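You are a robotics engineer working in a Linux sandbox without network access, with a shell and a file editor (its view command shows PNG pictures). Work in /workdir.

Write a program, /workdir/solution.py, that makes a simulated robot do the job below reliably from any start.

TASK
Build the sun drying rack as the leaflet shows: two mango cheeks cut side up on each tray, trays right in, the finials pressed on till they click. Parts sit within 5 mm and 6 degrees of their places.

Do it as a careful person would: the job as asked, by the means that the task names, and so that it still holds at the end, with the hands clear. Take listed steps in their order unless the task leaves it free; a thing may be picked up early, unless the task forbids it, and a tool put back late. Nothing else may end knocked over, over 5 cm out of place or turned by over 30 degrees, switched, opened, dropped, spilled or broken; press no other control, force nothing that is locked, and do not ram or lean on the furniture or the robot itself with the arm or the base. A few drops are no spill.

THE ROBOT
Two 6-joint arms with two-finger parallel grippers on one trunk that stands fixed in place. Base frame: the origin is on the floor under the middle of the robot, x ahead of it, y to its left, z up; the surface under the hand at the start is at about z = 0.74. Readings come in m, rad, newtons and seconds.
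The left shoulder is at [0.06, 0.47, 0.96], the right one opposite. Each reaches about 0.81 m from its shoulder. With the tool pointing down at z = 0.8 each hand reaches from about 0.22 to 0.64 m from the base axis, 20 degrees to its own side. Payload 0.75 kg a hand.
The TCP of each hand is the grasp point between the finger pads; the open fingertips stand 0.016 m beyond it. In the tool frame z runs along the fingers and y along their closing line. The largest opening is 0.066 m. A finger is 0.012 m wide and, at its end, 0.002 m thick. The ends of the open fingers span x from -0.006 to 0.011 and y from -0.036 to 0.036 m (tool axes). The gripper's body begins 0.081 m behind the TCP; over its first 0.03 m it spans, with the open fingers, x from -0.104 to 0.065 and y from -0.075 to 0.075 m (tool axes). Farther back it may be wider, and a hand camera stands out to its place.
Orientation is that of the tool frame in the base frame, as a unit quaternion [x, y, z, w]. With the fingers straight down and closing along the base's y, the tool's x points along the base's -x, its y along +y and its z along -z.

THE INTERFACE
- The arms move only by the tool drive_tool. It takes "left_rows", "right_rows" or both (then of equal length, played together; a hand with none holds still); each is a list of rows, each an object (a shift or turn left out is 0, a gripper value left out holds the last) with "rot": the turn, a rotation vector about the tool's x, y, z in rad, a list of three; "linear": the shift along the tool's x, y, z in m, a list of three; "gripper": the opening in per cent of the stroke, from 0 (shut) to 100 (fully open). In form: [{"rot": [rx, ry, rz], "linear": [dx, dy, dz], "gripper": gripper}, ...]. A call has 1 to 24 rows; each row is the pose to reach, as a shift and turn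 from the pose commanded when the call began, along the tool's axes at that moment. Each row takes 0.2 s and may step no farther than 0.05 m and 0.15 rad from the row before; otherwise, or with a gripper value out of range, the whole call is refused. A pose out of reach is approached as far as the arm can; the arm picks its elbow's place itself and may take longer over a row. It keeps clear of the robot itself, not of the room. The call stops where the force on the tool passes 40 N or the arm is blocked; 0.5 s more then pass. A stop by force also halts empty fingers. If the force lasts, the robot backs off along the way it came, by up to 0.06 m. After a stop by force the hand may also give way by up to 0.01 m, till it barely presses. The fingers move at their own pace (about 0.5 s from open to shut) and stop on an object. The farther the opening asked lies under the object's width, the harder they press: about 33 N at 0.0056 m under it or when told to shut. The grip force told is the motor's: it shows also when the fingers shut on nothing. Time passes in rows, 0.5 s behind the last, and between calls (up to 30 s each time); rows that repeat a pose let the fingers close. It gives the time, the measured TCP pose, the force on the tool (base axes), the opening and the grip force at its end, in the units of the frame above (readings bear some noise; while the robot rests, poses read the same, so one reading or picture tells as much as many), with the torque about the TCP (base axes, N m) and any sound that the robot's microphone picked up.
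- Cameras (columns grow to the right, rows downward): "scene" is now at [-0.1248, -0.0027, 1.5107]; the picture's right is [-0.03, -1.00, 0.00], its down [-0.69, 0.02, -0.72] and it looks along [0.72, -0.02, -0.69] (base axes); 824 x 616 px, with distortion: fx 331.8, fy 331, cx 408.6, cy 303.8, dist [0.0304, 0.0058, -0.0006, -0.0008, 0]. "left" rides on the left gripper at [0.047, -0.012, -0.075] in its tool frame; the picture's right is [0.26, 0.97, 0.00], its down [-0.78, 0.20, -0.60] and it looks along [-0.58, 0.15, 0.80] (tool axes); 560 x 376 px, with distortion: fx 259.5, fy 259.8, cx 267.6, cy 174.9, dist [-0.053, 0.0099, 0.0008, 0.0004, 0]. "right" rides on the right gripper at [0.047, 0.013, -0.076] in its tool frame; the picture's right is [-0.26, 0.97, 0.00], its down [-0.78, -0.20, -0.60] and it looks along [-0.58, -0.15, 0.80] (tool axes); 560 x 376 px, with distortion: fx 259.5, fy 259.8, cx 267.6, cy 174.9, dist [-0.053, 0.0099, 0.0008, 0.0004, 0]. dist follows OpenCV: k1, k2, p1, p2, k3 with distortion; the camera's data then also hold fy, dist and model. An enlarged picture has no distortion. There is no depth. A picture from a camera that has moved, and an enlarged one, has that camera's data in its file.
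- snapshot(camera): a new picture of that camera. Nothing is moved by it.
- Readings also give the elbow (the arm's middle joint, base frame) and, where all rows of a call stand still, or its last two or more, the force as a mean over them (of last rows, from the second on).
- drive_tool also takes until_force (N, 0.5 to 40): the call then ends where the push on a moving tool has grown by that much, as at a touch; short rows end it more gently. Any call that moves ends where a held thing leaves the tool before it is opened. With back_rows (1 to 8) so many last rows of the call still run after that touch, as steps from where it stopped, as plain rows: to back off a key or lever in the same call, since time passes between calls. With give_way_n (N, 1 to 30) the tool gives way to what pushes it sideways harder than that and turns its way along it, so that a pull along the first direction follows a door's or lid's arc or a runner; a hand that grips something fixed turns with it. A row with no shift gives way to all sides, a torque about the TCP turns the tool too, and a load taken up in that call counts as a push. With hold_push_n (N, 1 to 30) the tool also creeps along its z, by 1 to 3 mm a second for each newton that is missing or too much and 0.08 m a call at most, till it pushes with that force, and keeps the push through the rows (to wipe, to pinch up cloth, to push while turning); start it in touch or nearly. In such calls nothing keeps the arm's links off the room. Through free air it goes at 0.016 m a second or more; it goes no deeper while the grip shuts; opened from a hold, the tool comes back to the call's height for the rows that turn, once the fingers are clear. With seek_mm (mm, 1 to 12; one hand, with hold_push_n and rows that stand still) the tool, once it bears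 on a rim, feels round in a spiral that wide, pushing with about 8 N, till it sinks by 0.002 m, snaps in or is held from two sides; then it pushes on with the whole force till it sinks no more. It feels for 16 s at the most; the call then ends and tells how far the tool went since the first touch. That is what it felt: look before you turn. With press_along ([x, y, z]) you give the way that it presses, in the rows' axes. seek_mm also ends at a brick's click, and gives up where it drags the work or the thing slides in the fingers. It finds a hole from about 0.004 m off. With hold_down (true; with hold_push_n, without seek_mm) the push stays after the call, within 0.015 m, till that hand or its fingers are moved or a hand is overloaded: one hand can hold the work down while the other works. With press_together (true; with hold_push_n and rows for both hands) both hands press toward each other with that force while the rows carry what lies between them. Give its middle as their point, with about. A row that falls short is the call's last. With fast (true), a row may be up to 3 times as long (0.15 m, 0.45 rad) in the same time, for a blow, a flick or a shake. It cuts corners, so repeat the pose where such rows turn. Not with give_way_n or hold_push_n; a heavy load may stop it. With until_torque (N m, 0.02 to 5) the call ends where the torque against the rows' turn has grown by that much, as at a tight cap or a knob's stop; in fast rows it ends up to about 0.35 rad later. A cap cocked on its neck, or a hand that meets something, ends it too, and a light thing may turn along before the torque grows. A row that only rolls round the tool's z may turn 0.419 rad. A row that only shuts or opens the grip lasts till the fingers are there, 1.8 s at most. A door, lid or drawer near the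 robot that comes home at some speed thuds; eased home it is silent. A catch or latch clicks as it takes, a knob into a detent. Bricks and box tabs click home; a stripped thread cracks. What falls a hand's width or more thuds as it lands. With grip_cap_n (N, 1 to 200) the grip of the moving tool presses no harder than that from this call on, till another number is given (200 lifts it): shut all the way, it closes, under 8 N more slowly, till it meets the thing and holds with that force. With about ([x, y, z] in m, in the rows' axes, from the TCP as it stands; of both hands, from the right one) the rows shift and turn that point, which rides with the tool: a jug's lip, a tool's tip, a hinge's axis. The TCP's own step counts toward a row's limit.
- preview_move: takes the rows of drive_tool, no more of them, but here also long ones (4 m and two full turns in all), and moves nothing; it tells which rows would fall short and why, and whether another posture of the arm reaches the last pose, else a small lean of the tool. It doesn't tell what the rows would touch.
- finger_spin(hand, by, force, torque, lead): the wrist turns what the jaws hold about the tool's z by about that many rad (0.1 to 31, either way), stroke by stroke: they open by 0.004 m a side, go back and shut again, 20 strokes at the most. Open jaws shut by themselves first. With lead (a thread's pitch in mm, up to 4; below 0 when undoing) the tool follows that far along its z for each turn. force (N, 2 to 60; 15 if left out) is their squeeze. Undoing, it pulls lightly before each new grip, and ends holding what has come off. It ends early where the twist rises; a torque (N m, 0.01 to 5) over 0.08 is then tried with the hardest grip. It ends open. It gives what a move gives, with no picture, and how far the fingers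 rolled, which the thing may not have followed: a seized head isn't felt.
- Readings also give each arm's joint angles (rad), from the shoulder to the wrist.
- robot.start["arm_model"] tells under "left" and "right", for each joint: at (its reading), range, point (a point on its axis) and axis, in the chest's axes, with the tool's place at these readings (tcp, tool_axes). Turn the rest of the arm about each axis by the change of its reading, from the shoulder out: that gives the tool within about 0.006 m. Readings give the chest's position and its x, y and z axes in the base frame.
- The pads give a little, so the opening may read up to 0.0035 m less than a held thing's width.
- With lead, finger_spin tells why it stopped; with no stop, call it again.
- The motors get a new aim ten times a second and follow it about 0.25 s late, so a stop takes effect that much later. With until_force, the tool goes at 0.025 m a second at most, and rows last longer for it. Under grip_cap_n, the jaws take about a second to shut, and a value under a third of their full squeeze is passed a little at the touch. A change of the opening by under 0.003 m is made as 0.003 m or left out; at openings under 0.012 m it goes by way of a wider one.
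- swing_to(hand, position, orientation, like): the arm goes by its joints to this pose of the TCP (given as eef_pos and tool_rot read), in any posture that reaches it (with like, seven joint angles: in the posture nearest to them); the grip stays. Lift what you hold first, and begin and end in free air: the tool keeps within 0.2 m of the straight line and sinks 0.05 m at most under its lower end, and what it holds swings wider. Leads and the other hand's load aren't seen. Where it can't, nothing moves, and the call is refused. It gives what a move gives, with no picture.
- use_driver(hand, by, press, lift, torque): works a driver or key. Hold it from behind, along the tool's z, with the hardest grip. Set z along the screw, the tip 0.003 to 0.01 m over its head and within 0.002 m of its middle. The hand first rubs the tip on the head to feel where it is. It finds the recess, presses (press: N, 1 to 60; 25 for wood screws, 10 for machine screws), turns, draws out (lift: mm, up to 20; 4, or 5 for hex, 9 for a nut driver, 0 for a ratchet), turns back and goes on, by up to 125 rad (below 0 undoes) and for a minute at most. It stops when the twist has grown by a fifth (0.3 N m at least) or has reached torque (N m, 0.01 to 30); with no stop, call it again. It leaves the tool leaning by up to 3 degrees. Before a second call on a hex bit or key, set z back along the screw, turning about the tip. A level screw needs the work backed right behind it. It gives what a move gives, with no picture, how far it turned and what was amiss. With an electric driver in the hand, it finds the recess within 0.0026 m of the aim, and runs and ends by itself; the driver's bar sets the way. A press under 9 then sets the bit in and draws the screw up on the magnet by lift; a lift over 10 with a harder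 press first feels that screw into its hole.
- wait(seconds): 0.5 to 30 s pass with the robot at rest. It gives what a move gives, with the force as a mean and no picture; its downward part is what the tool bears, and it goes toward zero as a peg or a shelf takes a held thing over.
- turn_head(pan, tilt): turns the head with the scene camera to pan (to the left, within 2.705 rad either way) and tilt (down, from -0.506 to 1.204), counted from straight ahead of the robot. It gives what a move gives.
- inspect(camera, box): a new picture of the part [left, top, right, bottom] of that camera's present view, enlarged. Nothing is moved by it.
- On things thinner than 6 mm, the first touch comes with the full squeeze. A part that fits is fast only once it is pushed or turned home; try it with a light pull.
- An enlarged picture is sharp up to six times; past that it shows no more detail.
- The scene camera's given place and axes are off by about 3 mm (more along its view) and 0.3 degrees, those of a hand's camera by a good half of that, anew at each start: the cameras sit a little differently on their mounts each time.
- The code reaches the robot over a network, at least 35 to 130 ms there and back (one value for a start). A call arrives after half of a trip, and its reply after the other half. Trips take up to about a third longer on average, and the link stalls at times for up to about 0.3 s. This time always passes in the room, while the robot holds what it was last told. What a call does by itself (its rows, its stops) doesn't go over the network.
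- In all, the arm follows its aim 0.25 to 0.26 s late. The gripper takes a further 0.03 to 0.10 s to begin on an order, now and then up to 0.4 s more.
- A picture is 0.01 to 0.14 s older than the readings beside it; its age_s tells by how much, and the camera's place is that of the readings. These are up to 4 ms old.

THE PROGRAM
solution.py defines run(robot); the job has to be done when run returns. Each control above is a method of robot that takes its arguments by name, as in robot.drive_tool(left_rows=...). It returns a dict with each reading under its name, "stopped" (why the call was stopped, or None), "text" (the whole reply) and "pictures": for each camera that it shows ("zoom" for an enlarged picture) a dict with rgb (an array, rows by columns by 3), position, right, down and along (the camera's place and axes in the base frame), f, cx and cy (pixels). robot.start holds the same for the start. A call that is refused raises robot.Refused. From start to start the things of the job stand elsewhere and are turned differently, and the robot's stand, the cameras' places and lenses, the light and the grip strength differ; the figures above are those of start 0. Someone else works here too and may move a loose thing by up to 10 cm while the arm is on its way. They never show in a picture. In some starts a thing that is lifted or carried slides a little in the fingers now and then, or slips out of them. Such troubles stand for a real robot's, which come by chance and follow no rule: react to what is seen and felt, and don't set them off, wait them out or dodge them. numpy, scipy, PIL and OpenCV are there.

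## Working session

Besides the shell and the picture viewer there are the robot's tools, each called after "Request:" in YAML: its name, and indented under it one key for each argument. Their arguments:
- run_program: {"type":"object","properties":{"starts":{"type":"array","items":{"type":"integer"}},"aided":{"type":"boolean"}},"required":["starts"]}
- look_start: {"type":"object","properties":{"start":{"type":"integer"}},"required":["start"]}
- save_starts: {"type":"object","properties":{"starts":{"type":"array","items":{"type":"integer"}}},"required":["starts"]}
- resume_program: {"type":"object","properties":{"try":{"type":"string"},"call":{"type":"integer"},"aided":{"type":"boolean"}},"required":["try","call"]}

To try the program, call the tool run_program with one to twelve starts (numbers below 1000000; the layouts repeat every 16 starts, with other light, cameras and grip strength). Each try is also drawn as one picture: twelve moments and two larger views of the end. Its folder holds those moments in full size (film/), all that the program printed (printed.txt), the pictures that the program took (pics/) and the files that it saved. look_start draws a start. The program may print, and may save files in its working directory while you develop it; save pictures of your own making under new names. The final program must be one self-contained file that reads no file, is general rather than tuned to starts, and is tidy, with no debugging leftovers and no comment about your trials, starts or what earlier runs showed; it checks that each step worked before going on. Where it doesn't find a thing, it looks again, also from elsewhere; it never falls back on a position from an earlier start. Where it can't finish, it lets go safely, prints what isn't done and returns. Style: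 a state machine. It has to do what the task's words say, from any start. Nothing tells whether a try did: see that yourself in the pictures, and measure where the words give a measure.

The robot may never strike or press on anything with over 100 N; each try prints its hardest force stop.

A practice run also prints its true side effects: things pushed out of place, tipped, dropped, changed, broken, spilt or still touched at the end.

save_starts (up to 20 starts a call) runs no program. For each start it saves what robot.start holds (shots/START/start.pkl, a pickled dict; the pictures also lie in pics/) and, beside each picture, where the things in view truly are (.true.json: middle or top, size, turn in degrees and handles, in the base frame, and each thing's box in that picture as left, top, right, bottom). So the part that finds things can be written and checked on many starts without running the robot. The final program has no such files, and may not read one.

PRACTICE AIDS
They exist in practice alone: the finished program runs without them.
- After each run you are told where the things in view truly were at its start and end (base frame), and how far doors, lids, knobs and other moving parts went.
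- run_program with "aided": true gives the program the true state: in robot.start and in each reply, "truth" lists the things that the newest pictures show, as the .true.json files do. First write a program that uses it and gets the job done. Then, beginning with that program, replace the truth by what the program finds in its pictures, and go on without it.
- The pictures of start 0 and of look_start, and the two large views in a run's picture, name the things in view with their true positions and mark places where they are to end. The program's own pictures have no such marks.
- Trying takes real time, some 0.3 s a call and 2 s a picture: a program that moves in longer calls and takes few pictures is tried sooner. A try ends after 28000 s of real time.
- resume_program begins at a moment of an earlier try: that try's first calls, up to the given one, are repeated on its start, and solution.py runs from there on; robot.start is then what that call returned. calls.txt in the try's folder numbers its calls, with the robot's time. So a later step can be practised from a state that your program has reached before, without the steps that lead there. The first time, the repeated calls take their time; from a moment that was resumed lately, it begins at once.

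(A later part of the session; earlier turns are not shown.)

```bash
cd /workdir && cat src/a_geom.py src/b_parts.py
```

```text
"""Builds the sun drying rack with two arms, guided by the two hand cameras."""
from collections import namedtuple
from contextlib import suppress

import cv2
import numpy as np
from scipy.linalg import block_diag
from scipy.optimize import least_squares
from scipy.spatial.transform import Rotation

# ---------------------------------------------------------------- geometry

EX, EY, EZ = np.eye(3)
norm = np.linalg.norm
rad = np.radians


def rx(a):
    c, s = np.cos(a), np.sin(a)
    return np.array([[1, 0, 0], [0, c, -s], [0, s, c]])


def ry(a):
    c, s = np.cos(a), np.sin(a)
    return np.array([[c, 0, s], [0, 1, 0], [-s, 0, c]])


def rz(a):
    c, s = np.cos(a), np.sin(a)
    return np.array([[c, -s, 0], [s, c, 0], [0, 0, 1]])


def pose(R=np.eye(3), p=(0, 0, 0)):
    T = np.eye(4)
    T[:3, :3], T[:3, 3] = R, p
    return T


def shift(x=0.0, y=0.0, z=0.0):
    return pose(p=(x, y, z))


def planar(x, y, z, yaw=0.0):
    return pose(rz(yaw), (x, y, z))


def inv(T):
    return pose(T[:3, :3].T, -T[:3, :3].T @ T[:3, 3])


def apply(T, points):
    return np.asarray(points) @ T[:3, :3].T + T[:3, 3]


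def twist(v):
    """The pose that shifts by v[:3] and turns by the rotation vector v[3:]."""
    return pose(cv2.Rodrigues(np.array(v[3:], float))[0], v[:3])


def untwist(T):
    return np.r_[T[:3, 3], Rotation.from_matrix(T[:3, :3]).as_rotvec()]


def adjoint(T):
    """Turns a small twist in the frame T into the same twist in T's parent frame."""
    R = T[:3, :3]
    return np.block([[R, np.cross(T[:3, 3], R.T).T], [0 * R, R]])


def between(A, B, part):
    return A @ twist(untwist(inv(A) @ B) * part)


def yaw_of(T):
    return np.arctan2(T[1, 0], T[0, 0])


def tilt_of(T):
    return np.arccos(np.clip(T[2, 2], -1, 1))


def wrap(angle, period=2 * np.pi):
    return (angle + period / 2) % period - period / 2


def fingers(yaw=0.0, lean=0.0, spin=0.0):
    """Tool orientation (degrees): straight down, leaning towards the heading yaw, rolled by spin."""
    return rz(rad(yaw)) @ ry(np.pi - rad(lean)) @ rz(rad(spin))


# ---------------------------------------------------------------- the arms' build

UPPER_ARM, ELBOW_KINK, FOREARM, HAND = 0.30594, 0.1974, 0.300, 0.1998
SIDE = {"left": 1, "right": -1}
JOINT_LOW = np.array([-2.9, -1.7, 0.38, -2.9, -1.7, -2.95])
JOINT_HIGH = np.array([2.9, 1.15, 2.9, 2.9, 2.1, 2.95])


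def shoulder(hand):
    return np.array([0.06, 0.47 * SIDE[hand], 0.96])


def chain(hand, q):
    """The tool pose, and a point on and the direction of each joint's axis."""
    base = rz(q[0])
    fore = base @ ry(q[1] + q[2])
    top = shoulder(hand)
    elbow = top + base @ ry(q[1] + ELBOW_KINK)[:, 2] * UPPER_ARM
    wrist = elbow + fore[:, 2] * FOREARM
    rolled = fore @ rz(q[3])
    R = rolled @ ry(q[4]) @ rz(q[5])
    points = np.array([top, top, elbow, wrist, wrist, wrist])
    axes = np.array([EZ, base[:, 1], base[:, 1], fore[:, 2], rolled[:, 1], R[:, 2]])
    return pose(R, wrist + R[:, 2] * HAND), points, axes


def forward(hand, q):
    return chain(hand, q)[0]


def jacobian(hand, q):
    """Shift and turn of the tool (base axes) for each joint's motion."""
    T, points, axes = chain(hand, q)
    return np.c_[np.cross(axes, T[:3, 3] - points), axes].T


def inverse(hand, T):
    """The elbow-up joint angles for a tool pose, or None where it is out of range."""
    w = T[:3, 3] - T[:3, 2] * HAND - shoulder(hand)
    cos = (w @ w - UPPER_ARM ** 2 - FOREARM ** 2) / (2 * UPPER_ARM * FOREARM)
    if abs(cos) >= 1:
        return None
    bend, heading = np.arccos(cos), np.arctan2(w[1], w[0])
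    lift = np.arctan2(np.hypot(w[0], w[1]), w[2]) - np.arctan2(FOREARM * np.sin(bend), UPPER_ARM + FOREARM * cos)
    M = (rz(heading) @ ry(lift + bend)).T @ T[:3, :3]
    q = np.array([heading, lift - ELBOW_KINK, bend + ELBOW_KINK, np.arctan2(M[1, 2], M[0, 2]),
                  np.arccos(np.clip(M[2, 2], -1, 1)), np.arctan2(M[2, 1], -M[2, 0])])
    return q if np.all((q > JOINT_LOW) & (q < JOINT_HIGH)) else None


def joints_in(reply, hand):
    j, mirror = reply[hand + "_joint angles"], -SIDE[hand]
    return np.array([mirror * j[0], j[1], j[3], mirror * j[4], j[5], mirror * j[6]])


def tool_in(reply, hand):
    return pose(Rotation.from_quat(reply[hand + "_tool_rot"]).as_matrix(), reply[hand + "_eef_pos"])


# ---------------------------------------------------------------- the kit's parts

# Colours as log(red / green) and log(green / blue), against the white mat.
WOOD, CANE, BRASS, FLESH = (0.33, 0.30), (0.18, 0.37), (0.24, 0.74), (0.015, 0.34)
RED, NET, GREY = (0.72, 0.02), (-0.39, 0.26), (0.0, 0.0)


class Shape:
    """A part's solid boxes and its edges, as points with a tangent, two face normals and a rounding."""

    STEP = 0.004

    def __init__(self, colour, boxes=(), cores=(), rods=(), rims=()):
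        """boxes and cores: (x0, x1, y0, y1, z0, z1[, rounding]) in mm, cores without edges;
        rods: (x, y, radius, z0, z1, colour); rims: (x, y, z, half x, half y, up, out, rounding)."""
        solid = [b[:6] for b in (*boxes, *cores)]
        solid += [(x - .8 * r, x + .8 * r, y - .8 * r, y + .8 * r, a, b) for x, y, r, a, b, _ in rods]
        solid = np.array(solid, float).reshape(-1, 6) / 1000
        self.low, self.high = solid[:, 0::2], solid[:, 1::2]
        rows = []
        for low, high, box in zip(self.low, self.high, boxes):
            rows += [(*row, False, colour) for row in self.box_edges(low, high, sum(box[6:]) / 1000)]
        for x, y, r, a, b, paint in rods:
            for z in np.arange(a + r / 3 + .5, b - r / 3, 1.5):
                rows += [(np.array([x, y, z]) / 1000, s * EZ, 0 * EZ, 0 * EZ, r / 1000, False, paint) for s in (1, -1)]
        for x, y, z, a, b, up, out, r in rims:
            for t in np.linspace(0, 2 * np.pi, max(20, int(a + b)), endpoint=False):
                side = np.array([b * np.cos(t), a * np.sin(t), 0])
                side *= out / norm(side)
                point = np.array([x + a * np.cos(t), y + b * np.sin(t), z]) - r * (side + up * EZ)
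                rows.append((point / 1000, np.cross(EZ, side), up * EZ, side, r / 1000, up > 0 and r == 0, colour))
        self.points, self.tangent, self.face1, self.face2, self.rounding, self.marked, self.colour = (
            np.array(column) for column in zip(*rows))
        self.balls = np.c_[self.points[::1 + len(rows) // 120], np.full(len(rows[::1 + len(rows) // 120]), 0.002)]
        self.middle = (self.low.min(0) + self.high.max(0)) / 2
        self.reach = norm(self.high.max(0) - self.middle)

    def box_edges(self, low, high, rounding):
        for axis in range(3):
            j, k = (a for a in range(3) if a != axis)
            length = high[axis] - low[axis] - 0.003
            count = max(1, round(length / self.STEP))
            for sj, sk in ((1, 1), (1, -1), (-1, 1), (-1, -1)):
                a, b = sj * np.eye(3)[j], sk * np.eye(3)[k]
                for t in (np.arange(count) + 0.5) / count:
                    point = np.where(a + b > 0, high, low)
                    point[axis] += 0.0015 + t * length
                    if not (self.holds(point + 3e-4 * (a - b)) or self.holds(point + 3e-4 * (b - a))):
                        yield point - rounding * (a + b), np.eye(3)[axis], a, b, rounding

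    def holds(self, point):
        return np.any(np.all((point > self.low) & (point < self.high), 1))

    def distance(self, centres, radii, within):
        """The least distance from the balls to the solid, if that is under within."""
        near = norm(centres - self.middle, axis=1) - radii - self.reach < within
        if not near.any():
            return within
        out = np.maximum(self.low - centres[near, None], centres[near, None] - self.high)
        return (norm(np.maximum(out, 0), axis=2) + np.minimum(out.max(2), 0) - radii[near, None]).min()

    def outline(self, eye):
        """Edge points as seen from eye, their outward directions, which show, and which are mere creases."""
        view = eye - self.points
        view /= norm(view, axis=1)[:, None]
        f1, f2 = (view * self.face1).sum(1), (view * self.face2).sum(1)
        out = np.cross(self.tangent, view)
        length = norm(out, axis=1)
        out /= np.maximum(length, 1e-9)[:, None]
        out[(out * (self.face1 + self.face2)).sum(1) < 0] *= -1
        crease = (f1 > 0) & (f2 > 0)
        out[crease] = np.where(self.marked[:, None], self.face2, (self.face1 + self.face2) * 0.707)[crease]
        rod = ~self.face1.any(1)
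        shows = (length > 0.2) & (rod | np.where(self.marked, f1 > 0.15, np.maximum(f1, f2) > 0.03))
        return self.points + out * self.rounding[:, None], out, shows, crease & ~self.marked

    def hides(self, points, eye):
        way = eye - points
        length = norm(way, axis=1)[:, None]
        way = np.where(np.abs(way) < 1e-9, 1e-9, way) / length
        a = (self.low + 3e-4 - points[:, None]) / way[:, None]
        b = (self.high - 3e-4 - points[:, None]) / way[:, None]
        enter, leave = np.minimum(a, b).max(2), np.maximum(a, b).min(2)
        return ((leave > np.maximum(enter, 0) + 0.0015) & (enter < length)).any(1)


def make_shapes():
    corners = [(x, y) for x in (-46, 46) for y in (-65, 65)]
    ladder = [(x - 8, x + 8, -7, 7, 14.3, 163, 1) for x in (-46, 46)] + [(-38, 38, -7, 7, 145.5, 163, 1)]
    for z in (27, 73, 119):
        ladder += [(-38, 38, -7, 7, z - 7.5, z + 8.4, 1), (-48, 48, -17, -7, z - 7.3, z)]
    roof = [(-60, 60, -78, -52, 0, 9), (-60, 60, 52, 78, 0, 9), (-60, -46, -52, 52, 0, 9), (46, 60, -52, 52, 0, 9),
            (-7.5, 7.5, -52, 52, 0, 9), (-6.5, 6.5, -24, 24, 9, 30, 2)]
    tray = [(-37, 62, -57, -53, 0, 10), (-37, 62, 53, 57, 0, 10), (65.5, 69.5, -53, 53, 0, 10),
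            (-37, -31, -53, 53, 0, 10), (-31, 65.5, -1.6, 1.6, 0, 8), (-45.4, -37, -65, 65, 0, 13, 1),
            (-69.5, -45.4, -10, 10, 0, 18, 2)]
    return {
        "base": Shape(WOOD, [(-66, 66, -88, 88, 0.7, 23)], rims=[(x, y, 23, 5.6, 5.6, 1, -1, 0) for x, y in corners]),
        "holder": Shape(GREY, [(-62, 62, -20, 16, 0, 15.5)]),
        "ladder": Shape(WOOD, ladder, [(x - 5, x + 5, -5, 5, 0, 14) for x in (-46, 46)],
                        rods=[(x, 0, 3.7, 163, 185, BRASS) for x in (-46, 46)]),
        "roof": Shape(WOOD, roof, [(-60, 60, -78, 78, 0, 4)], rims=[(x, y, 9, 4.7, 4.7, 1, -1, 0) for x, y in corners]),
        "tray": Shape(CANE, tray, [(-37, 69, -56, 56, 0, 3), (62, 69, -55, 55, 0, 10)]),
        "cheek": Shape(FLESH, cores=[(-35, 35, -8, 8, 12, 21), (-27, 27, -15, 15, 7, 21), (-14, 14, -20, 20, 12, 21),
                                     (-14, 14, -8, 8, 0, 7)],
                       rims=[(0, 0, 22, 36.6, 20.7, 1, 1, 0)]),
        "finial": Shape(RED, cores=[(-7, 7, -7, 7, 16, 19)], rods=[(0, 0, 9.8, 0, 16, RED)],
                        rims=[(0, 0, 20, 9.8, 9.8, 1, 1, 6), (0, 0, 0, 9.8, 9.8, -1, 1, 1)]),
        "mat": Shape(GREY, [(-240.6, 78, -438.5, 440, -8, 0)]),
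    }


SHAPES = make_shapes()
MAT_Z = 0.748
KIT = {"ladder": 2, "roof": 1, "tray": 3, "cheek": 6, "finial": 4}
SYMMETRY = {"roof": 2, "cheek": 2, "finial": 24}


class Part:
    def __init__(self, kind, T):
        self.kind, self.shape, self.T = kind, SHAPES[kind], T
        self.symmetry = SYMMETRY.get(kind, 1)

    @property
    def at(self):
        return self.T[:3, 3]

    def like_poses(self, T):
        """The poses in which the part looks just as it does at T."""
        return [T @ planar(0, 0, 0, 2 * np.pi * k / self.symmetry) for k in range(self.symmetry)]

    def offset(self, T):
        """How far the part is from the pose T, in metres and in radians."""
        step = inv(T) @ self.T
        yaw = 0 if self.kind == "finial" else wrap(yaw_of(step), 2 * np.pi / self.symmetry)
        return norm(step[:3, 3]), np.hypot(tilt_of(step), yaw)

    def is_at(self, T, within=0.004, angle=5):
        return bool(np.all(np.less(self.offset(T), (within, rad(angle)))))
```

```bash
cd /workdir && cat src/c_vision.py src/d_arm.py
```

```text
# ---------------------------------------------------------------- seeing

MOUNT = {"left": twist([0.0468, -0.0127, -0.0750, -0.5445, -0.4185, 1.265]),
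         "right": twist([0.0460, 0.0122, -0.0757, -0.450, -0.582, 1.760])}
FINGER = np.array([(x, y, z) for xs, ys, z in (((-0.004, 0.008), (0.0, 0.002), 0.016),
                                               ((-0.024, 0.027), (0.003, 0.021), -0.046),
                                               ((-0.020, 0.025), (0.005, 0.024), -0.075)) for x in xs for y in ys])
MAP_CORNER, MAP_SIZE, MAP_STEP = np.array([0.22, -0.56]), (260, 520), 0.002
# The turns to try, and layers of: colour, height over the mat, coloured patches and the border round them (mm).
PATTERNS = {
    "base": (np.arange(-6, 7, 2), [(WOOD, 3, [(-70, 76, -91, 91)], 8), (WOOD, 22, [(-76, 68, -91, 91)], 8)]),
    "ladder": (np.arange(-4, 5, 2), [(BRASS, 176, [(-51, -41, -4, 4), (41, 51, -4, 4)], 14),
                                     (WOOD, 156, [(-56, 56, -8, 8)], 16)]),
    "roof": (np.arange(-90, 90, 4), [(NET, 6, [(-46, -8, -52, 52), (8, 46, -52, 52)], 12)]),
    "tray": (np.arange(-180, 180, 4), [(CANE, 8, [(-37, 69, -57, 57), (-45, -37, -65, 65), (-69, -45, -10, 10)], 14)]),
}


class View:
    """One picture with its lens, the camera's pose T and a mask of what the robot itself covers."""

    def __init__(self, picture, T, white=None):
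        self.rgb = picture["rgb"]
        self.height, self.width = self.rgb.shape[:2]
        self.focal = np.array([picture["f"], picture.get("fy", picture["f"])])
        self.centre = np.array([picture["cx"], picture["cy"]]) - 0.5
        self.distortion = np.array(picture.get("dist", [0] * 5), float)
        self.T = T
        self.covered = np.zeros((self.height, self.width), np.uint8)
        self.light = cv2.GaussianBlur(self.rgb.astype(np.float32), (0, 0), 0.7) + 16
        self.white = np.zeros(3)
        self.white = self.own_white() if white is None else white

    def colours(self, light=None):
        """Brightness, red over green and green over blue, as logarithms against the mat's white."""
        c = np.log(self.light if light is None else light)
        return np.stack([c.mean(-1), c[..., 0] - c[..., 1], c[..., 1] - c[..., 2]], -1) - self.white

    def own_white(self):
        c = self.colours().reshape(-1, 3)[::7]
        plain = c[np.abs(c[:, 1:]).max(1) < 0.25]
        return np.median(plain[plain[:, 0] > np.percentile(plain[:, 0], 90) - 0.3], 0)

    def pixels(self, X):
        depth = np.maximum(X[..., 2], 1e-3)
        x, y = X[..., 0] / depth, X[..., 1] / depth
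        r = np.minimum(x * x + y * y, 3.0)
        k1, k2, p1, p2, _ = self.distortion
        gain = 1 + k1 * r + k2 * r * r
        bent = [x * gain + 2 * p1 * x * y + p2 * (r + 2 * x * x), y * gain + p1 * (r + 2 * y * y) + 2 * p2 * x * y]
        return np.stack(bent, -1) * self.focal + self.centre

    def project(self, points):
        return self.pixels(apply(inv(self.T), points))

    def sees(self, points, margin=3):
        X = apply(inv(self.T), points)
        uv = self.pixels(X)
        inside = ((X[:, 2] > 0.02) & (norm(X[:, :2], axis=1) < 1.7 * X[:, 2]) & (uv > margin).all(1)
                  & (uv < np.array([self.width, self.height]) - 1 - margin).all(1))
        inside[inside] = self.covered[uv[inside, 1].astype(int), uv[inside, 0].astype(int)] == 0
        return inside

    def on_level(self, uv, z):
        plain = ((np.asarray(uv, float) - self.centre) / self.focal).reshape(-1, 1, 2)
        plain = cv2.undistortPoints(plain, np.eye(3), self.distortion).reshape(-1, 2)
        rays = np.c_[plain, np.ones(len(plain))] @ self.T[:3, :3].T
        return self.T[:3, 3] + rays * ((z - self.T[2, 3]) / np.minimum(rays[:, 2], -1e-3))[:, None]

    def cover(self, corners, margin=0.002):
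        """Masks the convex body with these corners."""
        a, b = np.triu_indices(len(corners), 1)
        points = corners[a] + np.linspace(0, 1, 9)[:, None, None] * (corners[b] - corners[a])
        X = apply(inv(self.T), points.reshape(-1, 3))
        X = (X[:, None] + margin * np.array([EX, -EX, EY, -EY])).reshape(-1, 3)
        X = X[(X[:, 2] > 0.006) & (norm(X[:, :2], axis=1) < 1.73 * X[:, 2])]
        if len(X) > 2:
            cv2.fillConvexPoly(self.covered, cv2.convexHull(self.pixels(X).astype(np.int32)), 1)

    def cover_fingers(self, tool, opening, margin=0.002):
        for side in (1, -1):
            self.cover(apply(tool, (FINGER + EY * opening / 2) * [1, side, 1]), margin)


def like(colour, colours):
    """How much each pixel looks like the colour, from 0 to 1."""
    colour = np.asarray(colour)
    size = np.maximum(norm(colour, axis=-1), 1e-3)
    along = (colours[..., 1:] * colour).sum(-1) / size
    across = np.sqrt(np.maximum((colours[..., 1:] ** 2).sum(-1) - along ** 2, 0))
    return np.clip(along / size * 3 - 0.7, 0, 1) * np.exp(-(across / (0.06 + 0.28 * size)) ** 4)


class Edges:
    """The edge points of the parts that show in a view, each with the nearby picture edges that may be it."""

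    def __init__(self, view, parts, scene, reach):
        eye = view.T[:3, 3]
        found = []
        for index, part in enumerate(parts):
            points, out, shows, crease = part.shape.outline(apply(inv(part.T), eye))
            world = apply(part.T, points)
            keep = np.flatnonzero(shows & view.sees(world))
            turn = part.T[:3, :3].T
            found.append((world[keep], part.shape.tangent[keep] @ turn, out[keep] @ turn, crease[keep],
                          part.shape.colour[keep], np.full(len(keep), index)))
        columns = [np.concatenate(c) for c in zip(*found)]
        for part in scene:
            back = inv(part.T)
            clear = ~part.shape.hides(apply(back, columns[0]), apply(back, eye))
            columns = [c[clear] for c in columns]
        self.points, tangent, out, self.crease, colour, self.part = columns
        self.uv = view.project(self.points)
        along = view.project(self.points + tangent * 1e-4) - self.uv
        along /= norm(along, axis=1)[:, None] + 1e-12
        normal = np.c_[-along[:, 1], along[:, 0]]
        normal[((view.project(self.points + out * 1e-4) - self.uv) * normal).sum(1) < 0] *= -1
        self.slope = np.stack([((view.project(self.points + e * 1e-5) - self.uv) * normal).sum(1) * 1e5
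                               for e in np.eye(3)], 1)
        self.offsets, self.merit = self.search(view, along, normal, colour, reach)

    def search(self, view, along, normal, colour, reach):
        if not len(self.uv):
            return np.zeros((0, 4)), np.zeros((0, 4))
        steps = np.arange(-np.ceil(reach) - 2.5, np.ceil(reach) + 2.6, 0.5)
        line = self.uv[:, None] + steps[:, None] * normal[:, None]
        light = sum(cv2.remap(view.light, (line + s * along[:, None]).astype(np.float32), None, cv2.INTER_LINEAR,
                              borderMode=cv2.BORDER_REPLICATE) for s in (-1.5, 0, 1.5)) / 3
        profile = view.colours(light)
        change = light[:, 5:-3] - light[:, 3:-5]
        change = np.sqrt(change.mean(2) ** 2 + 4 * change.var(2))
        before, here, after = change[:, :-2], change[:, 1:-1], change[:, 2:]
        alike = like(colour[:, None], profile)
        inner, outer = alike[:, 1:-9], alike[:, 9:-1]
        plain = ~colour.any(1)
        inner[plain] = 0.5 * (norm(profile[plain, 1:-9, 1:], axis=2) < 0.12)
        outer[plain] = 0.5 * (norm(profile[plain, 9:-1, 1:], axis=2) < 0.12)
        strength = np.clip(here / light[:, 5:-5].mean(2) / 0.1 - 0.2, 0, 1) * (here >= before) * (here > after)
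        merit = strength * inner * np.where(self.crease[:, None], 0.15 * outer, 1 - 0.7 * outer)
        offsets = steps[5:-5] + 0.25 * (before - after) / np.minimum(before - 2 * here + after, -1e-6)
        best = np.argsort(-merit, 1)[:, :4]
        return np.take_along_axis(offsets, best, 1), np.take_along_axis(merit, best, 1)

    def motion(self, T):
        """How the points move across their edges, in pixels, as a body at T is twisted."""
        slope = self.slope @ T[:3, :3]
        return np.c_[slope, np.cross(apply(inv(T), self.points), slope)]


def fit(views, scene, free, camera=(0.0015, 0.005), reach=6, used=None, shared=0):
    """Moves the cameras and the free parts till the parts' edges lie on the pictures' edges.

    free maps each part to the spread of its pose's six twists, camera gives each camera's spread in place and angle,
    shared the covariance that the cameras have in common; only the used parts' edges count.
    Returns, for each part, how many of its edge points show and the share of them that was found."""
    used = list(scene if used is None else used)
    bodies = list(free) + list(views)
    spread = block_diag(*(s if s.ndim > 1 else np.diag(s) for s in [*free.values(), *[np.repeat(camera, 3)] * len(views)]))
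    prior = spread @ spread.T + 1e-13 * np.eye(len(spread))
    prior[6 * len(free):, 6 * len(free):] += shared
    prior = np.linalg.inv(prior)
    start = [body.T for body in bodies]
    for blur in (reach / 2, reach / 4 + 0.3, 0.8):
        edges = [Edges(view, used, scene, 2.2 * blur + 0.5) for view in views]
        blocks = []
        for i, (view, e) in enumerate(zip(views, edges)):
            J = np.zeros((len(e.part), len(spread)))
            J[:, 6 * (len(free) + i):][:, :6] = -e.motion(view.T)
            for k, part in enumerate(free):
                own = e.part == used.index(part)
                J[own, 6 * k:6 * k + 6] = e.motion(part.T)[own]
            blocks.append(J)
        J = np.concatenate(blocks)
        offsets, merit, owner, crease = (np.concatenate([getattr(e, name) for e in edges])
                                         for name in ("offsets", "merit", "part", "crease"))
        moved = np.concatenate([untwist(inv(T) @ body.T) for T, body in zip(start, bodies)])
        step = np.zeros(len(spread))
        for width in blur * np.array([1, 1, 0.85, 0.7, 0.7, 0.6, 0.6]):
            match = merit * np.exp(-0.5 * ((offsets - (J @ step)[:, None]) / width) ** 2)
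            match /= match.sum(1, keepdims=True) + 0.25
            weight = 0.5 / max(width, 0.7) ** 2
            information = weight * J.T @ (J * match.sum(1)[:, None])
            step = np.linalg.solve(information + prior, weight * J.T @ (match * offsets).sum(1) - prior @ moved)
        for k, body in enumerate(bodies):
            body.T = body.T @ twist(step[6 * k:6 * k + 6])
    for k, body in enumerate(bodies):
        body.information = information[6 * k:6 * k + 6, 6 * k:6 * k + 6]
    hit = (np.minimum(merit / 0.25, 1) * (np.abs(offsets - (J @ step)[:, None]) < 1.0)).max(1)
    return {part: (int(own.sum()), hit[own].sum() / max(own.sum(), 1))
            for part, own in ((p, (owner == i) & ~crease) for i, p in enumerate(used))}


def spots(view):
    """The finials and the cheeks' cut faces that show whole, as (kind, x, y, yaw)."""
    found, c = [], view.colours()
    red = (c[..., 1] > 0.42) & (c[..., 2] < 0.17)
    flesh = (np.abs(c[..., 1]) < 0.08) & (c[..., 2] > 0.12) & (c[..., 0] > -0.55)
    for kind, mask, z, least, most in (("finial", red, 0.010, 200, 1300), ("cheek", flesh, 0.022, 1500, 3600)):
        mask = cv2.morphologyEx(mask.astype(np.uint8), cv2.MORPH_OPEN, np.ones((3, 3)))
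        for contour in cv2.findContours(mask, cv2.RETR_EXTERNAL, cv2.CHAIN_APPROX_NONE)[0]:
            hull = cv2.convexHull(contour)
            outline = view.on_level(contour[:, 0], MAT_Z + z)
            if cv2.contourArea(contour) < max(25, 0.8 * cv2.contourArea(hull)) or not view.sees(outline, 1.5).all():
                continue
            m = cv2.moments((view.on_level(hull[:, 0], MAT_Z + z)[:, :2] * 1000).astype(np.float32))
            if least < m["m00"] < most:
                place = np.array([m["m10"] / m["m00"] / 1000, m["m01"] / m["m00"] / 1000, MAT_Z + z])
                if np.all(np.abs((place[:2] - MAP_CORNER) / MAP_STEP / MAP_SIZE - 0.5) < 0.5):
                    found.append((kind, place, 0.5 * np.arctan2(2 * m["mu11"], m["mu20"] - m["mu02"])))
    return found


def overhead(views, colour, z):
    """A map from above of where the level z has the colour in most views."""
    x, y = np.meshgrid(*(np.arange(n) * MAP_STEP + c for n, c in zip(MAP_SIZE, MAP_CORNER)), indexing="ij")
    points = np.c_[x.ravel(), y.ravel(), np.full(x.size, z)]
    total, count = np.zeros(x.shape), np.zeros(x.shape)
    for view in views:
        alike = np.exp(-(norm(view.colours()[..., 1:] - colour, axis=2) / (0.3 * norm(colour))) ** 4).astype(np.float32)
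        uv = view.project(points).reshape(*x.shape, 2).astype(np.float32)
        rays = view.T[:3, 3] - points
        weight = (view.sees(points) * (rays[:, 2] / norm(rays, axis=1) ** 2) ** 2).reshape(x.shape)
        total += weight * cv2.remap(alike, uv, None, cv2.INTER_LINEAR)
        count += weight
    return (total / (count + 0.1)).astype(np.float32)


def search(views, kind, most):
    """The likeliest poses of a large part, best first, from its pattern of colour seen from above."""
    turns, layers = PATTERNS[kind]
    u, v = np.meshgrid(*[np.arange(-60, 61) * MAP_STEP * 1000] * 2, indexing="ij")
    scores = np.zeros((len(turns), *MAP_SIZE), np.float32)
    for colour, z, patches, border in layers:
        picture = overhead(views, colour, MAT_Z + z / 1000)
        for score, yaw in zip(scores, rad(turns)):
            x, y = u * np.cos(yaw) + v * np.sin(yaw), v * np.cos(yaw) - u * np.sin(yaw)
            away = np.min([np.max([a - x, x - b, c - y, y - d], 0) for a, b, c, d in patches], 0)
            inside, around = away < 0, (away > 1) & (away < border)
            score += cv2.filter2D(picture, -1, inside / inside.sum() - around / around.sum()) / len(layers)
    foot = 0.002 if kind == "ladder" else 0
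    best, which = np.max(scores, 0), np.argmax(scores, 0)
    found = []
    for _ in range(most):
        i, j = np.unravel_index(best.argmax(), best.shape)
        if best[i, j] > 0.12:
            found.append(planar(*(MAP_CORNER + np.array([i, j]) * MAP_STEP), MAT_Z + foot, rad(turns[which[i, j]])))
        cv2.circle(best, (int(j), int(i)), int((0.03 if kind == "ladder" else 0.08) / MAP_STEP), -1, -1)
    return found


# ---------------------------------------------------------------- moving

STROKE = 0.066
# How far each joint rests from its aim after moving up, and after moving down.
USUAL_LAG = np.array([[-0.002, -0.007, -0.007, -0.001, 0.001, -0.001], [0.003, 0.024, 0.006, 0.001, 0.005, 0.001]])
# The spread of the joints' zero errors, and of the camera's place and turn on its mount.
ERROR_SPREAD = np.array([0.02, 0.015, 0.015, 0.04, 0.04, 0.04, 0.002, 0.002, 0.002, 0.004, 0.004, 0.004])


class Trouble(Exception):
    """A step did not go as planned. A part given as lost is no longer where it was thought to be."""

    def __init__(self, message, lost=None):
        super().__init__(message)
        self.lost = lost


def finger_balls():
    balls = []
    for back in (1, 6, 12, 19, 27, 36, 47, 60, 78):
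        r, half = min(1 + 0.135 * back, 11), min(6 + 0.31 * back, 24)
        balls += [(2 + x, r, 16 - back, r + 0.5) for x in np.linspace(r * 0.7 - half, half - r * 0.7, 3)]
    return np.array(balls) / 1000


FINGER_BALLS = finger_balls()
BODY_BALLS = np.array([(x, y, -98, 19) for x in (-7, 7) for y in np.linspace(-59, 59, 6)]
                      + [(52, 0, -80, 19), (-45, 0, -125, 18), (-82, 0, -117, 31), (0, 0, -140, 36),
                         (0, 0, -195, 48)]) / 1000


def hand_balls(opening):
    finger = FINGER_BALLS + [0, opening / 2, 0, 0]
    return np.r_[finger, finger * [1, -1, 1, 1], BODY_BALLS]


def placed(T, balls):
    return np.c_[apply(T, balls[:, :3]), balls[:, 3]]


class Arm:
    """One arm: its readings, its calibration, what it holds, and moves that allow for the joints' friction."""

    def __init__(self, robot, hand):
        self.robot, self.hand = robot, hand
        self.errors = np.zeros(12)
        self.bias = np.eye(4)
        self.sightings = []
        self.white = None
        self.lens = dict(robot.start["pictures"][hand], rgb=np.zeros_like(robot.start["pictures"][hand]["rgb"]))
        self.load, self.width = {}, 0.0
        self.lag, self.drift, self.heading = USUAL_LAG.copy(), np.zeros(6), np.zeros(6)
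        self.read(robot.start)
        self.aim = tool_in(robot.start, hand)
        self.goal = self.q

    def read(self, reply):
        self.reply = reply
        self.opening = reply[self.hand + "_opening"]
        self.q = joints_in(reply, self.hand)
        gap = tool_in(reply, self.hand)[:3, 3] - forward(self.hand, self.q)[:3, 3]
        J = jacobian(self.hand, self.q)[:3, :3]
        self.q[:3] += 0.5 * np.linalg.solve(J.T @ J + 0.003 * np.eye(3), J.T @ gap)
        self.carry_along()

    @property
    def held(self):
        """The part in the fingers. It is the first of the load, which maps it and what rides on it to their poses in the tool."""
        return next(iter(self.load), None)

    @property
    def grip(self):
        return self.load[self.held]

    def carry_along(self):
        for part, grip in self.load.items():
            part.T = self.tool() @ grip

    def note_load(self, parts):
        self.load = {part: inv(self.tool()) @ part.T for part in parts}

    def tool(self, q=None):
        return self.bias @ forward(self.hand, (self.q if q is None else q) + self.errors[:6])

    def joints_for(self, T):
        q = inverse(self.hand, inv(self.bias) @ T)
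        return None if q is None else q - self.errors[:6]

    def mount(self):
        return twist(self.errors[6:]) @ MOUNT[self.hand]

    def camera_by(self, errors, q):
        return forward(self.hand, q + errors[:6]) @ twist(errors[6:]) @ MOUNT[self.hand]

    def balls(self, q=None, opening=None):
        T, points, _ = chain(self.hand, (self.q if q is None else q) + self.errors[:6])
        forearm = points[3] + np.linspace(0.15, 1, 6)[:, None] * (points[2] - points[3])
        return np.r_[placed(self.bias @ T, hand_balls(self.opening if opening is None else opening)),
                     np.c_[forearm, np.full(6, 0.04)]]

    # -- calibration

    def learn(self, view):
        """Keeps a located camera pose for the calibration."""
        doubt = np.linalg.inv(view.information + np.eye(6)) + np.diag(np.repeat([0.0007, 0.0025], 3) ** 2)
        self.sightings.append((view.q, view.T, np.linalg.cholesky(np.linalg.inv(doubt)).T))

    def sway(self, q):
        """How each of the errors twists the camera."""
        camera, tool = self.camera_by(self.errors, q), forward(self.hand, q + self.errors[:6])
        J = np.c_[jacobian(self.hand, q + self.errors[:6]), np.kron(np.eye(2), tool[:3, :3])]
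        J[:3] += np.cross(J[3:].T, camera[:3, 3] - tool[:3, 3]).T
        return np.kron(np.eye(2), camera[:3, :3].T) @ J

    def calibrate(self):
        information, pull = np.diag(ERROR_SPREAD ** -2), -self.errors / ERROR_SPREAD ** 2
        for q, T, weight in self.sightings:
            J, miss = weight @ self.sway(q), weight @ untwist(inv(self.camera_by(self.errors, q)) @ T)
            trust = 1 / (1 + miss @ miss / 16)
            information, pull = information + trust * J.T @ J, pull + trust * J.T @ miss
        self.errors = self.errors + np.linalg.solve(information, pull)

    # -- motion

    def command(self, aims, opening=None, **options):
        """Sends commanded tool poses, in as many calls as they need."""
        poses, last = [], self.aim
        for aim in aims:
            step = untwist(inv(last) @ aim)
            count = int(max(norm(step[:3]) / 0.047, norm(step[3:]) / 0.143)) + 1
            poses += [between(last, aim, (k + 1) / count) for k in range(count)]
            last = aim
        for first in range(0, len(poses), 24):
            steps = [untwist(inv(self.aim) @ T) for T in poses[first:first + 24]]
            rows = [{"linear": s[:3].tolist(), "rot": s[3:].tolist()} for s in steps]
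            if opening is not None:
                rows[0]["gripper"] = float(np.clip(100 * opening / STROKE, 0, 100))
            reply = self.robot.drive_tool(**{self.hand + "_rows": rows}, **options)
            self.aim = poses[first:first + 24][-1]
            self.read(reply)
            if reply["stopped"] or "out of reach" in reply["text"]:
                self.aim, self.goal, self.heading = tool_in(reply, self.hand), self.q, np.zeros(6)
                raise Trouble(f"the {self.hand} arm was stopped: {reply['stopped'] or 'out of reach'}")
            if self.held and opening is None and self.opening < self.width - 0.003:
                raise Trouble(f"the {self.held.kind} slipped out of the fingers", self.held)

    def expected_lag(self, q):
        lag = self.lag.copy()
        lag[1, 1] += 0.025 * (np.sin(q[1] + ELBOW_KINK) - 0.6)
        return lag.mean(0) + self.heading * (lag[0] - lag[1]) / 2 + self.drift

    def follow(self, path, opening=None, free=True, **options):
        """Goes through joint angles, one to a row. In free air it learns the lag from where it ends."""
        aims = []
        for q in path:
            self.heading = np.clip(self.heading + (q - self.goal) / 0.0008, -1, 1)
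            self.goal = q
            aims.append(forward(self.hand, q - self.expected_lag(q)))
        self.command(aims, opening, **options)
        if free:
            miss = np.clip(self.q - self.goal, -0.02, 0.02)
            self.drift += miss * [0.35, 0.1, 0.25, 0.5, 0.5, 0.5]
            for side, sign in enumerate((1, -1)):
                self.lag[side] += miss * [0.15, 0.6, 0.2, 0, 0, 0] * (self.heading * sign > 0.9)

    def paced(self, corners, speed):
        """Rows along a chain of joint angles that start and end gently; speed in m/s."""
        corners = np.array(corners)
        tools = [forward(self.hand, q) for q in corners]
        steps = [untwist(inv(a) @ b) for a, b in zip(tools, tools[1:])]
        lengths = [max(norm(s[:3]), norm(s[3:]) * 0.3, np.abs(d).max() * 0.15, 1e-6)
                   for s, d in zip(steps, np.diff(corners, axis=0))]
        marks = np.r_[0, np.cumsum(lengths)]
        count = int(marks[-1] / speed / 0.2 * 1.3) + 2
        t = np.arange(1, count + 1) / count
        eased = 0.35 * t + 0.65 * t * t * (3 - 2 * t)
        return np.stack([np.interp(eased * marks[-1], marks, joint) for joint in corners.T], 1)

    def line(self, start, end, about=np.eye(4)):
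        """Joint angles along a straight move of the frame about (in the tool), or None if out of reach."""
        a, b = start @ about, end @ about
        step = untwist(inv(a) @ b)
        count = int(max(norm(step[:3]) / 0.012, norm(step[3:]) / 0.06)) + 1
        path = [self.joints_for(between(a, b, k / count) @ inv(about)) for k in range(count + 1)]
        if any(q is None for q in path) or np.abs(np.diff(path, axis=0)).max() > 0.6:
            return None
        return path

    def slide(self, T, speed=0.06, **options):
        """Moves the tool straight to T."""
        path = self.line(self.tool(self.goal), T)
        if path is None:
            raise Trouble(f"the {self.hand} arm can't reach")
        self.follow(self.paced(path, speed), **options)

    def miss(self, T, about=np.eye(4)):
        step = untwist(inv(T @ about) @ self.tool() @ about)
        return max(norm(step[:3]), 0.06 * norm(step[3:]))

    def settle(self, T, within=0.0013, about=np.eye(4), tries=3):
        """Nudges the joints till the frame about (in the tool) is where it is with the tool at T."""
        q = self.joints_for(T)
        if q is None:
            raise Trouble(f"the {self.hand} arm can't reach")
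        for _ in range(tries):
            if self.miss(T, about) < within:
                break
            off = q - self.q
            self.heading = np.where(np.abs(off) > [0.0012, 0.002, 0.003, 0.003, 0.003, 0.003], np.sign(off), self.heading)
            self.goal = q
            self.follow([q])

    def set_fingers(self, opening, force=None):
        self.command([self.aim], opening, **({} if force is None else {"grip_cap_n": force}))
```

```bash
cd /workdir && cat src/e_world.py
```

```text
# ---------------------------------------------------------------- what stands where

ON_MAT = np.array([0.01, 0.01, 0, 0, 0, 0.1])
TABLE_Z = MAT_Z - 0.008
RING = np.array([rz(turn)[:, 0] for turn in rad(np.arange(0, 360, 45))])
# The first looks: target x, y and z, then the sight line's heading, elevation, length and roll.
SURVEY = {
    "left": ((0.42, 0.16, 0.75, -20, 55, 0.30, 0), (0.42, 0.10, 0.75, -45, 55, 0.30, 25),
             (0.43, 0.01, 0.75, -30, 50, 0.30, -35), (0.53, -0.12, 0.81, -55, 33, 0.36, 10),
             (0.55, 0.02, 0.76, -35, 38, 0.30, -10), (0.45, 0.08, 0.75, -70, 45, 0.26, 35),
             (0.50, 0.16, 0.75, 10, 45, 0.27, -30), (0.55, 0.27, 0.75, -10, 48, 0.32, 0),
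             (0.45, 0.28, 0.75, 15, 55, 0.27, 40)),
    "right": ((0.42, -0.28, 0.75, 20, 55, 0.30, 0), (0.41, -0.20, 0.75, 45, 55, 0.30, -25),
              (0.42, -0.08, 0.75, 30, 50, 0.30, 35), (0.46, 0.00, 0.75, 55, 45, 0.35, -10),
              (0.56, -0.06, 0.78, 20, 38, 0.33, 10), (0.56, -0.20, 0.85, 5, 35, 0.31, 20),
              (0.56, -0.21, 0.85, 45, 35, 0.31, -20), (0.57, -0.37, 0.75, 5, 48, 0.36, 0),
              (0.43, -0.37, 0.75, -10, 55, 0.29, -40)),
}
# Departures from a wished view, the mildest first: cost, heading, elevation, distance factor, roll, angle off the tool.
VIEW_CHANGES = sorted((abs(turn) / 20 + abs(rise) / 12 + abs(farther - 1) * 4 + abs(roll) / 40 + abs(off - 44) / 16,
                       turn, rise, farther, roll, off)
                      for turn in (0, 12, -12, 25, -25, 40, -40, 60, -60) for rise in (0, 8, -8, 18, -16)
                      for farther in (1, 0.85, 1.2, 1.5) for roll in (0, 25, -25) for off in (44, 34, 54, 24))


class World:
    """Both arms, the parts as last seen, and the looking and path finding that rest on them."""

    def __init__(self, robot):
        self.robot = robot
        self.left, self.right = Arm(robot, "left"), Arm(robot, "right")
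        self.parts = []
        self.base = None

    def other(self, arm):
        return self.left if arm is self.right else self.right

    def all(self, *kinds):
        return [part for part in self.parts if part.kind in kinds]

    # -- keeping clear

    def gap(self, balls, ignore=()):
        """The least distance from the balls to the table, the room, the leaflet and the parts."""
        (x, y, z), r = balls[:, :3].T, balls[:, 3]
        gaps = [z - TABLE_Z, y + 0.60, np.maximum(x - 0.17, z - 0.90)]
        if self.base:
            behind = (self.base.at[0] + 0.086 + 0.25 * (z - TABLE_Z) - x) * 0.97
            gaps.append(np.maximum(behind, np.abs(y - self.base.at[1]) - 0.25))
        least = (np.min(gaps, 0) - r).min()
        for part in self.parts:
            if part not in ignore:
                least = min(least, part.shape.distance(apply(inv(part.T), balls[:, :3]), r, least))
        return least

    def room(self, arm, q, opening=None, ignore=()):
        """How much room the arm, and what it holds, has at these joint angles."""
        balls, other = arm.balls(q, opening), self.other(arm).balls()[len(FINGER_BALLS) * 2 - 30:]
        balls = np.concatenate([balls] + [placed(arm.tool(q) @ grip, part.shape.balls) for part, grip in arm.load.items()])
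        apart = norm(balls[:, None, :3] - other[:, :3], axis=2) - balls[:, 3:] - other[:, 3]
        return min(apart.min() - 0.02, self.gap(balls, (*arm.load, *ignore)))

    def travel(self, arm, T, opening=None, speed=0.18):
        """Takes the tool to T, round whatever is in the way. A held part keeps its attitude."""
        arm.bias = np.eye(4)
        if arm.joints_for(T) is None:
            raise Trouble(f"the {arm.hand} arm can't reach")
        widest = max(opening or 0, arm.opening)
        path = self.way(arm, T, widest, 0.014) or self.way(arm, T, widest, 0.004)
        if not path:
            raise Trouble(f"no clear way for the {arm.hand} arm")
        arm.follow(arm.paced(path, speed), opening)

    def way(self, arm, end, opening, margin):
        """Joint angles along the shortest route that keeps the margin; near its ends, what room they have will do."""
        start, legs = arm.tool(arm.goal), {}
        ends = [(T[:3, 3], self.room(arm, q, opening) - 0.001) for T, q in ((start, arm.goal), (end, arm.joints_for(end)))]

        def clear(q):
            at = arm.tool(q)[:3, 3]
            return self.room(arm, q, opening) > min(margin, *(room + 0.2 * norm(at - spot) for spot, room in ends))

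        def leg(a, b):
            key = a.tobytes() + b.tobytes()
            if key not in legs:
                qa, qb = arm.goal if a is start else arm.joints_for(a), arm.joints_for(b)
                path = []
                if qa is not None and qb is not None:
                    count = int(np.abs((qb - qa) * [6, 6, 4, 2, 2, 1]).max() / 0.12) + 2
                    path = arm.line(a, b, arm.grip) or [] if arm.held else list(np.linspace(qa, qb, count))
                legs[key] = path if all(clear(path[k]) for k in np.argsort(np.arange(1, len(path) + 1) * 0.382 % 1)) else []
            return legs[key]

        for a, *middle, b in self.routes(arm, start, end):
            stops = [start, a, *middle, b, end]
            if leg(start, a) and leg(b, end) and all(leg(*pair) for pair in zip(stops, stops[1:])):
                return sum((leg(*pair) for pair in zip(stops, stops[1:])), [])

    def routes(self, arm, start, end):
        """The points that ways from start to end may pass, the shorter ways first: above the two or drawn back."""
        home = -rz(rad(30) * -SIDE[arm.hand])[:, 0]
        offsets = [shift(*(up * EZ + back * way)) for up in (0, 0.025, 0.06, 0.12, 0.2) for back in (0, 0.02, 0.05, 0.11)
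                   for way in ([-EX, home] if back else [-EX])]
        found = [[a @ start, b @ end] for a in offsets for b in offsets]
        found += [[shift(z=up) @ start, self.rest_pose(arm), shift(z=up) @ end] for up in (0, 0.04, 0.1) if not arm.held]
        return sorted(found, key=lambda route: norm(np.diff([T[:3, 3] for T in (start, *route, end)], axis=0), axis=1).sum()
                      + 0.01 * norm(route[0] - start) + 0.01 * norm(route[-1] - end))

    @staticmethod
    def rest_pose(arm):
        side = SIDE[arm.hand]
        return pose(fingers(-25 * side, 15), (0.34, 0.36 * side, 1.02))

    def rest(self, arm):
        if arm.miss(self.rest_pose(arm)) > 0.03:
            self.travel(arm, self.rest_pose(arm))

    # -- looking

    def picture(self, arm, around=None):
        """A picture from the arm's camera, enlarged to the points around if they are given."""
        camera = arm.tool() @ arm.mount()
        if around is None:
            reply = self.robot.snapshot(camera=arm.hand)
        else:
            lens = View(arm.lens, camera, np.zeros(3))
            uv, size = lens.project(around), np.array([lens.width, lens.height])
            half = size * np.clip((np.ptp(uv, axis=0) / size).max() + 0.06, 0.25, 1) / 2
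            middle = np.clip((uv.min(0) + uv.max(0)) / 2, half, size - half)
            reply = self.robot.inspect(camera=arm.hand, box=np.r_[middle - half, middle + half].tolist())
        view = View(next(iter(reply["pictures"].values())), camera, arm.white)
        view.arm, view.q = arm, arm.q
        self.mask_hands(view, arm, arm.tool(), arm.opening)
        return view

    def mask_hands(self, view, arm, tool, opening):
        other = self.other(arm)
        view.cover_fingers(tool, opening)
        view.cover_fingers(other.tool(), other.opening, 0.0015)
        for *centre, r in other.balls()[2 * len(FINGER_BALLS):]:
            view.cover(centre + 0.8 * r * np.array([(x, y, z) for x in (-1, 1) for y in (-1, 1) for z in (-1, 1)]), 0)

    @staticmethod
    def aimed(arm, target, heading, elevation, distance, roll=0.0, off_axis=42.0):
        """The tool pose that shows the target between the fingers, seen along heading from elevation (degrees)."""
        sight = fingers(heading, 90 - elevation, roll)
        R = sight @ ry(rad(off_axis))
        return pose(R, target - distance * sight[:, 2] - R @ MOUNT[arm.hand][:3, 3])

    def viewpoint(self, arm, points, heading, elevation, distance):
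        """A clear tool pose, near the wished sight line, from which most of the points show."""
        target = (points.min(0) + points.max(0)) / 2
        lens = View(arm.lens, np.eye(4), np.zeros(3))
        lens.cover_fingers(inv(MOUNT[arm.hand]), STROKE)
        others = self.other(arm).balls()
        best, least = None, np.inf
        for cost, turn, rise, farther, roll, off_axis in VIEW_CHANGES:
            if cost >= least:
                break
            T = self.aimed(arm, target, heading + turn, elevation + rise, distance * farther, roll, off_axis)
            q = arm.joints_for(T)
            if q is None or q[2] < 0.55 or q[4] < 0.25:
                continue
            lens.T = T @ arm.mount()
            shown, eye = lens.sees(points, 12), lens.T[:3, 3]
            if cost + 12 * (1 - shown.mean()) >= least or self.room(arm, q, STROKE) < 0.016:
                continue
            way = points - eye
            along = np.clip((others[:, :3] - eye) @ way.T / (way * way).sum(1), 0, 0.97)
            shown &= (norm(eye + along[..., None] * way - others[:, None, :3], axis=2) > others[:, 3:]).all(0)
            for part in self.parts:
                back = inv(part.T)
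                shown &= ~part.shape.hides(apply(back, points - 0.05 * way), apply(back, eye))
            if cost + 12 * (1 - shown.mean()) < least:
                best, least = T, cost + 12 * (1 - shown.mean())
        if best is None:
            raise Trouble(f"the {arm.hand} hand finds no place to look from")
        return best

    def look_at(self, arm, points, heading, elevation, distance):
        """Brings the camera to the points; heading is counted from the rack's own front to back."""
        heading += np.degrees(yaw_of(self.base.T))
        self.travel(arm, self.viewpoint(arm, points, heading, elevation, distance), STROKE)

    def locate(self, views, free=None, reach=5):
        """Fits the views to the scene, and the free parts to the views; the last view corrects its arm."""
        shares = fit(views, self.parts, free or {}, reach=reach)
        for view in views:
            view.arm.learn(view)
        arm = views[-1].arm
        arm.calibrate()
        if views[-1].q is arm.q:
            arm.bias = views[-1].T @ inv(arm.camera_by(arm.errors, arm.q))
        return shares

    def look_round(self):
        """Pictures of the whole mat from both hands."""
        views = []
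        for arm in (self.left, self.right):
            self.travel(arm, self.rest_pose(arm), STROKE)
        for arm in (self.left, self.right):
            for look in SURVEY[arm.hand]:
                with suppress(Trouble):
                    if self.base:
                        self.look_at(arm, np.array(look[:3]) + 0.04 * RING, *look[3:6])
                    else:
                        self.travel(arm, self.aimed(arm, np.array(look[:3]), *look[3:]))
                    views.append(self.picture(arm))
            self.rest(arm)
        return views

    def survey(self):
        """Looks over the mat with both hands, calibrates the arms and finds every part."""
        self.parts, self.base = [], None
        views = self.look_round()
        whites = {arm: np.median([view.white for view in views if view.arm is arm], 0) for arm in (self.left, self.right)}
        for view in views:
            view.white = view.arm.white = whites[view.arm]
        self.adjust_on_spots(views)
        self.find_furniture(views)
        self.find_loose(views)
        for reach in (6, 4, 3):
            sway = np.concatenate([np.kron([view.arm is self.left, view.arm is self.right],
                                           view.arm.sway(view.q) * ERROR_SPREAD) for view in views])
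            shares = fit(views, self.parts, {part: ON_MAT for part in self.parts}, (0.0005, 0.002), reach,
                         shared=sway @ sway.T)
            self.recalibrate(views)
        self.parts = [part for part in self.parts if shares[part][1] > 0.3 or part.kind not in KIT]

    def recalibrate(self, views):
        for arm in (self.left, self.right):
            arm.sightings = []
        for view in views:
            view.arm.learn(view)
        for arm in (self.left, self.right):
            arm.calibrate()
        for view in views:
            view.T = view.arm.camera_by(view.arm.errors, view.q)

    def adjust_on_spots(self, views):
        """Solves for the arms' errors and the places of the finials and cheeks together, view by view."""
        arms, marks, seen = (self.left, self.right), [], []

        def misses(x):
            errors, places = dict(zip(arms, x[:24].reshape(2, 12))), x[24:].reshape(-1, 2)
            out = [x[:24] / np.tile(ERROR_SPREAD, 2) / 2]
            for view, which, uv in seen:
                points = np.c_[places[which], [marks[k][1][2] for k in which]]
                out.append((view.pixels(apply(inv(view.arm.camera_by(errors[view.arm], view.q)), points)) - uv).ravel())
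            return np.concatenate(out)

        for view in views:
            view.T = view.arm.camera_by(view.arm.errors, view.q)
            found = spots(view)
            if not found:
                continue
            which = self.match(found, marks, 0.05)
            for k, spot in enumerate(found):
                if which[k] is None:
                    which[k] = len(marks)
                    marks.append(spot)
            seen.append((view, which, view.project([place for _, place, _ in found])))
            x = np.concatenate([arm.errors for arm in arms] + [place[:2] for _, place, _ in marks])
            x = least_squares(misses, x, loss="cauchy", f_scale=2, x_scale=0.01, max_nfev=25).x
            for arm, errors in zip(arms, x[:24].reshape(2, 12)):
                arm.errors = errors
            for mark, place in zip(marks, x[24:].reshape(-1, 2)):
                mark[1][:2] = place
        for view in views:
            view.T = view.arm.camera_by(view.arm.errors, view.q)

    @staticmethod
    def match(found, marks, reach):
        """For each spot the index of its mark, or None, under the common shift that explains most of them."""
        if not marks:
            return [None] * len(found)
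        apart = np.array([[mark[1] - spot[1] + (mark[0] != spot[0]) for mark in marks] for spot in found])
        shifts = [np.zeros(3)] + [d for d in apart.reshape(-1, 3) if norm(d) < reach]
        best = min(shifts, key=lambda d: np.minimum(norm(apart - d, axis=2).min(1), 0.018).sum() + 0.25 * norm(d))
        return [int(d.argmin()) if d.min() < 0.018 else None for d in norm(apart - best, axis=2)]

    def find_furniture(self, views):
        """Finds what stays where it is: the base, the mat and the ladders' holders."""
        self.find_large(views, "ladder", 2)
        self.find_large(views, "base", 1)
        if not self.all("base"):
            raise Trouble("the base was not found")
        self.base = self.all("base")[0]
        self.parts.append(Part("mat", self.base.T))
        for ladder in self.all("ladder"):
            self.parts.append(Part("holder", shift(z=MAT_Z - ladder.at[2]) @ ladder.T))

    def missing(self):
        return [kind for kind, count in KIT.items() if len(self.all(kind)) < count]

    def find_loose(self, views):
        """Looks in the views for the parts that are missing."""
        for kind in self.missing():
            if kind in PATTERNS:
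                self.find_large(views, kind, KIT[kind])
        for view in views:
            for kind, place, yaw in spots(view) if self.missing() else ():
                sight = (place - view.T[:3, 3]) / norm(place - view.T[:3, 3])
                known = any(norm(np.cross(apply(part.T, part.shape.middle) - place, sight)) < 0.018 for part in self.all(kind))
                if kind in self.missing() and not known:
                    self.confirm(views, [Part(kind, planar(*place[:2], MAT_Z, yaw))])

    def find_large(self, views, kind, count):
        for T in search(views, kind, count + 2):
            if len(self.all(kind)) < count and all(norm(part.at[:2] - T[:2, 3]) > 0.03 for part in self.all(kind)):
                turns = (0, np.pi) if kind == "ladder" else (0,)
                self.confirm(views, [Part(kind, T @ planar(0, 0, 0, turn)) for turn in turns])

    def confirm(self, views, guesses):
        """Fits each guess to the pictures and keeps the best one if its edges are really there."""
        scores = []
        for part in guesses:
            near = sorted(views, key=lambda view: -view.sees(apply(part.T, part.shape.points)).mean())[:6]
            count, share = fit(near, self.parts + [part], {part: ON_MAT}, (0.0002, 0.0005), 9, [part])[part]
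            scores.append(share * (count > 25))
        log("  guess", part.kind, part.at, count, np.round(scores, 2))
        if max(scores) > 0.35:
            self.parts.append(guesses[int(np.argmax(scores))])

    def look_again(self, near):
        """Looks for missing parts round a point, or over the whole mat if there is none."""
        if near is None:
            views = self.look_round()
        else:
            arm = self.left if near[1] > self.base.at[1] else self.right
            self.rest(self.other(arm))
            heading = np.degrees(np.arctan2(*(near - shoulder(arm.hand))[1::-1]))
            views = self.views_of(arm, np.r_[near[:2], MAT_Z] + 0.09 * RING, [(heading + turn, 55, 0.30) for turn in (-20, 20)])
        for view in views:
            self.locate([view])
        self.find_loose(views)

    def views_of(self, eye, points, sights):
        """Pictures of the points from each of the sights, or from where the camera is if there are none."""
        views = []
        for sight in sights or [None]:
            if sight:
                self.look_at(eye, points, *sight)
            views.append(self.picture(eye, points))
        return views
```

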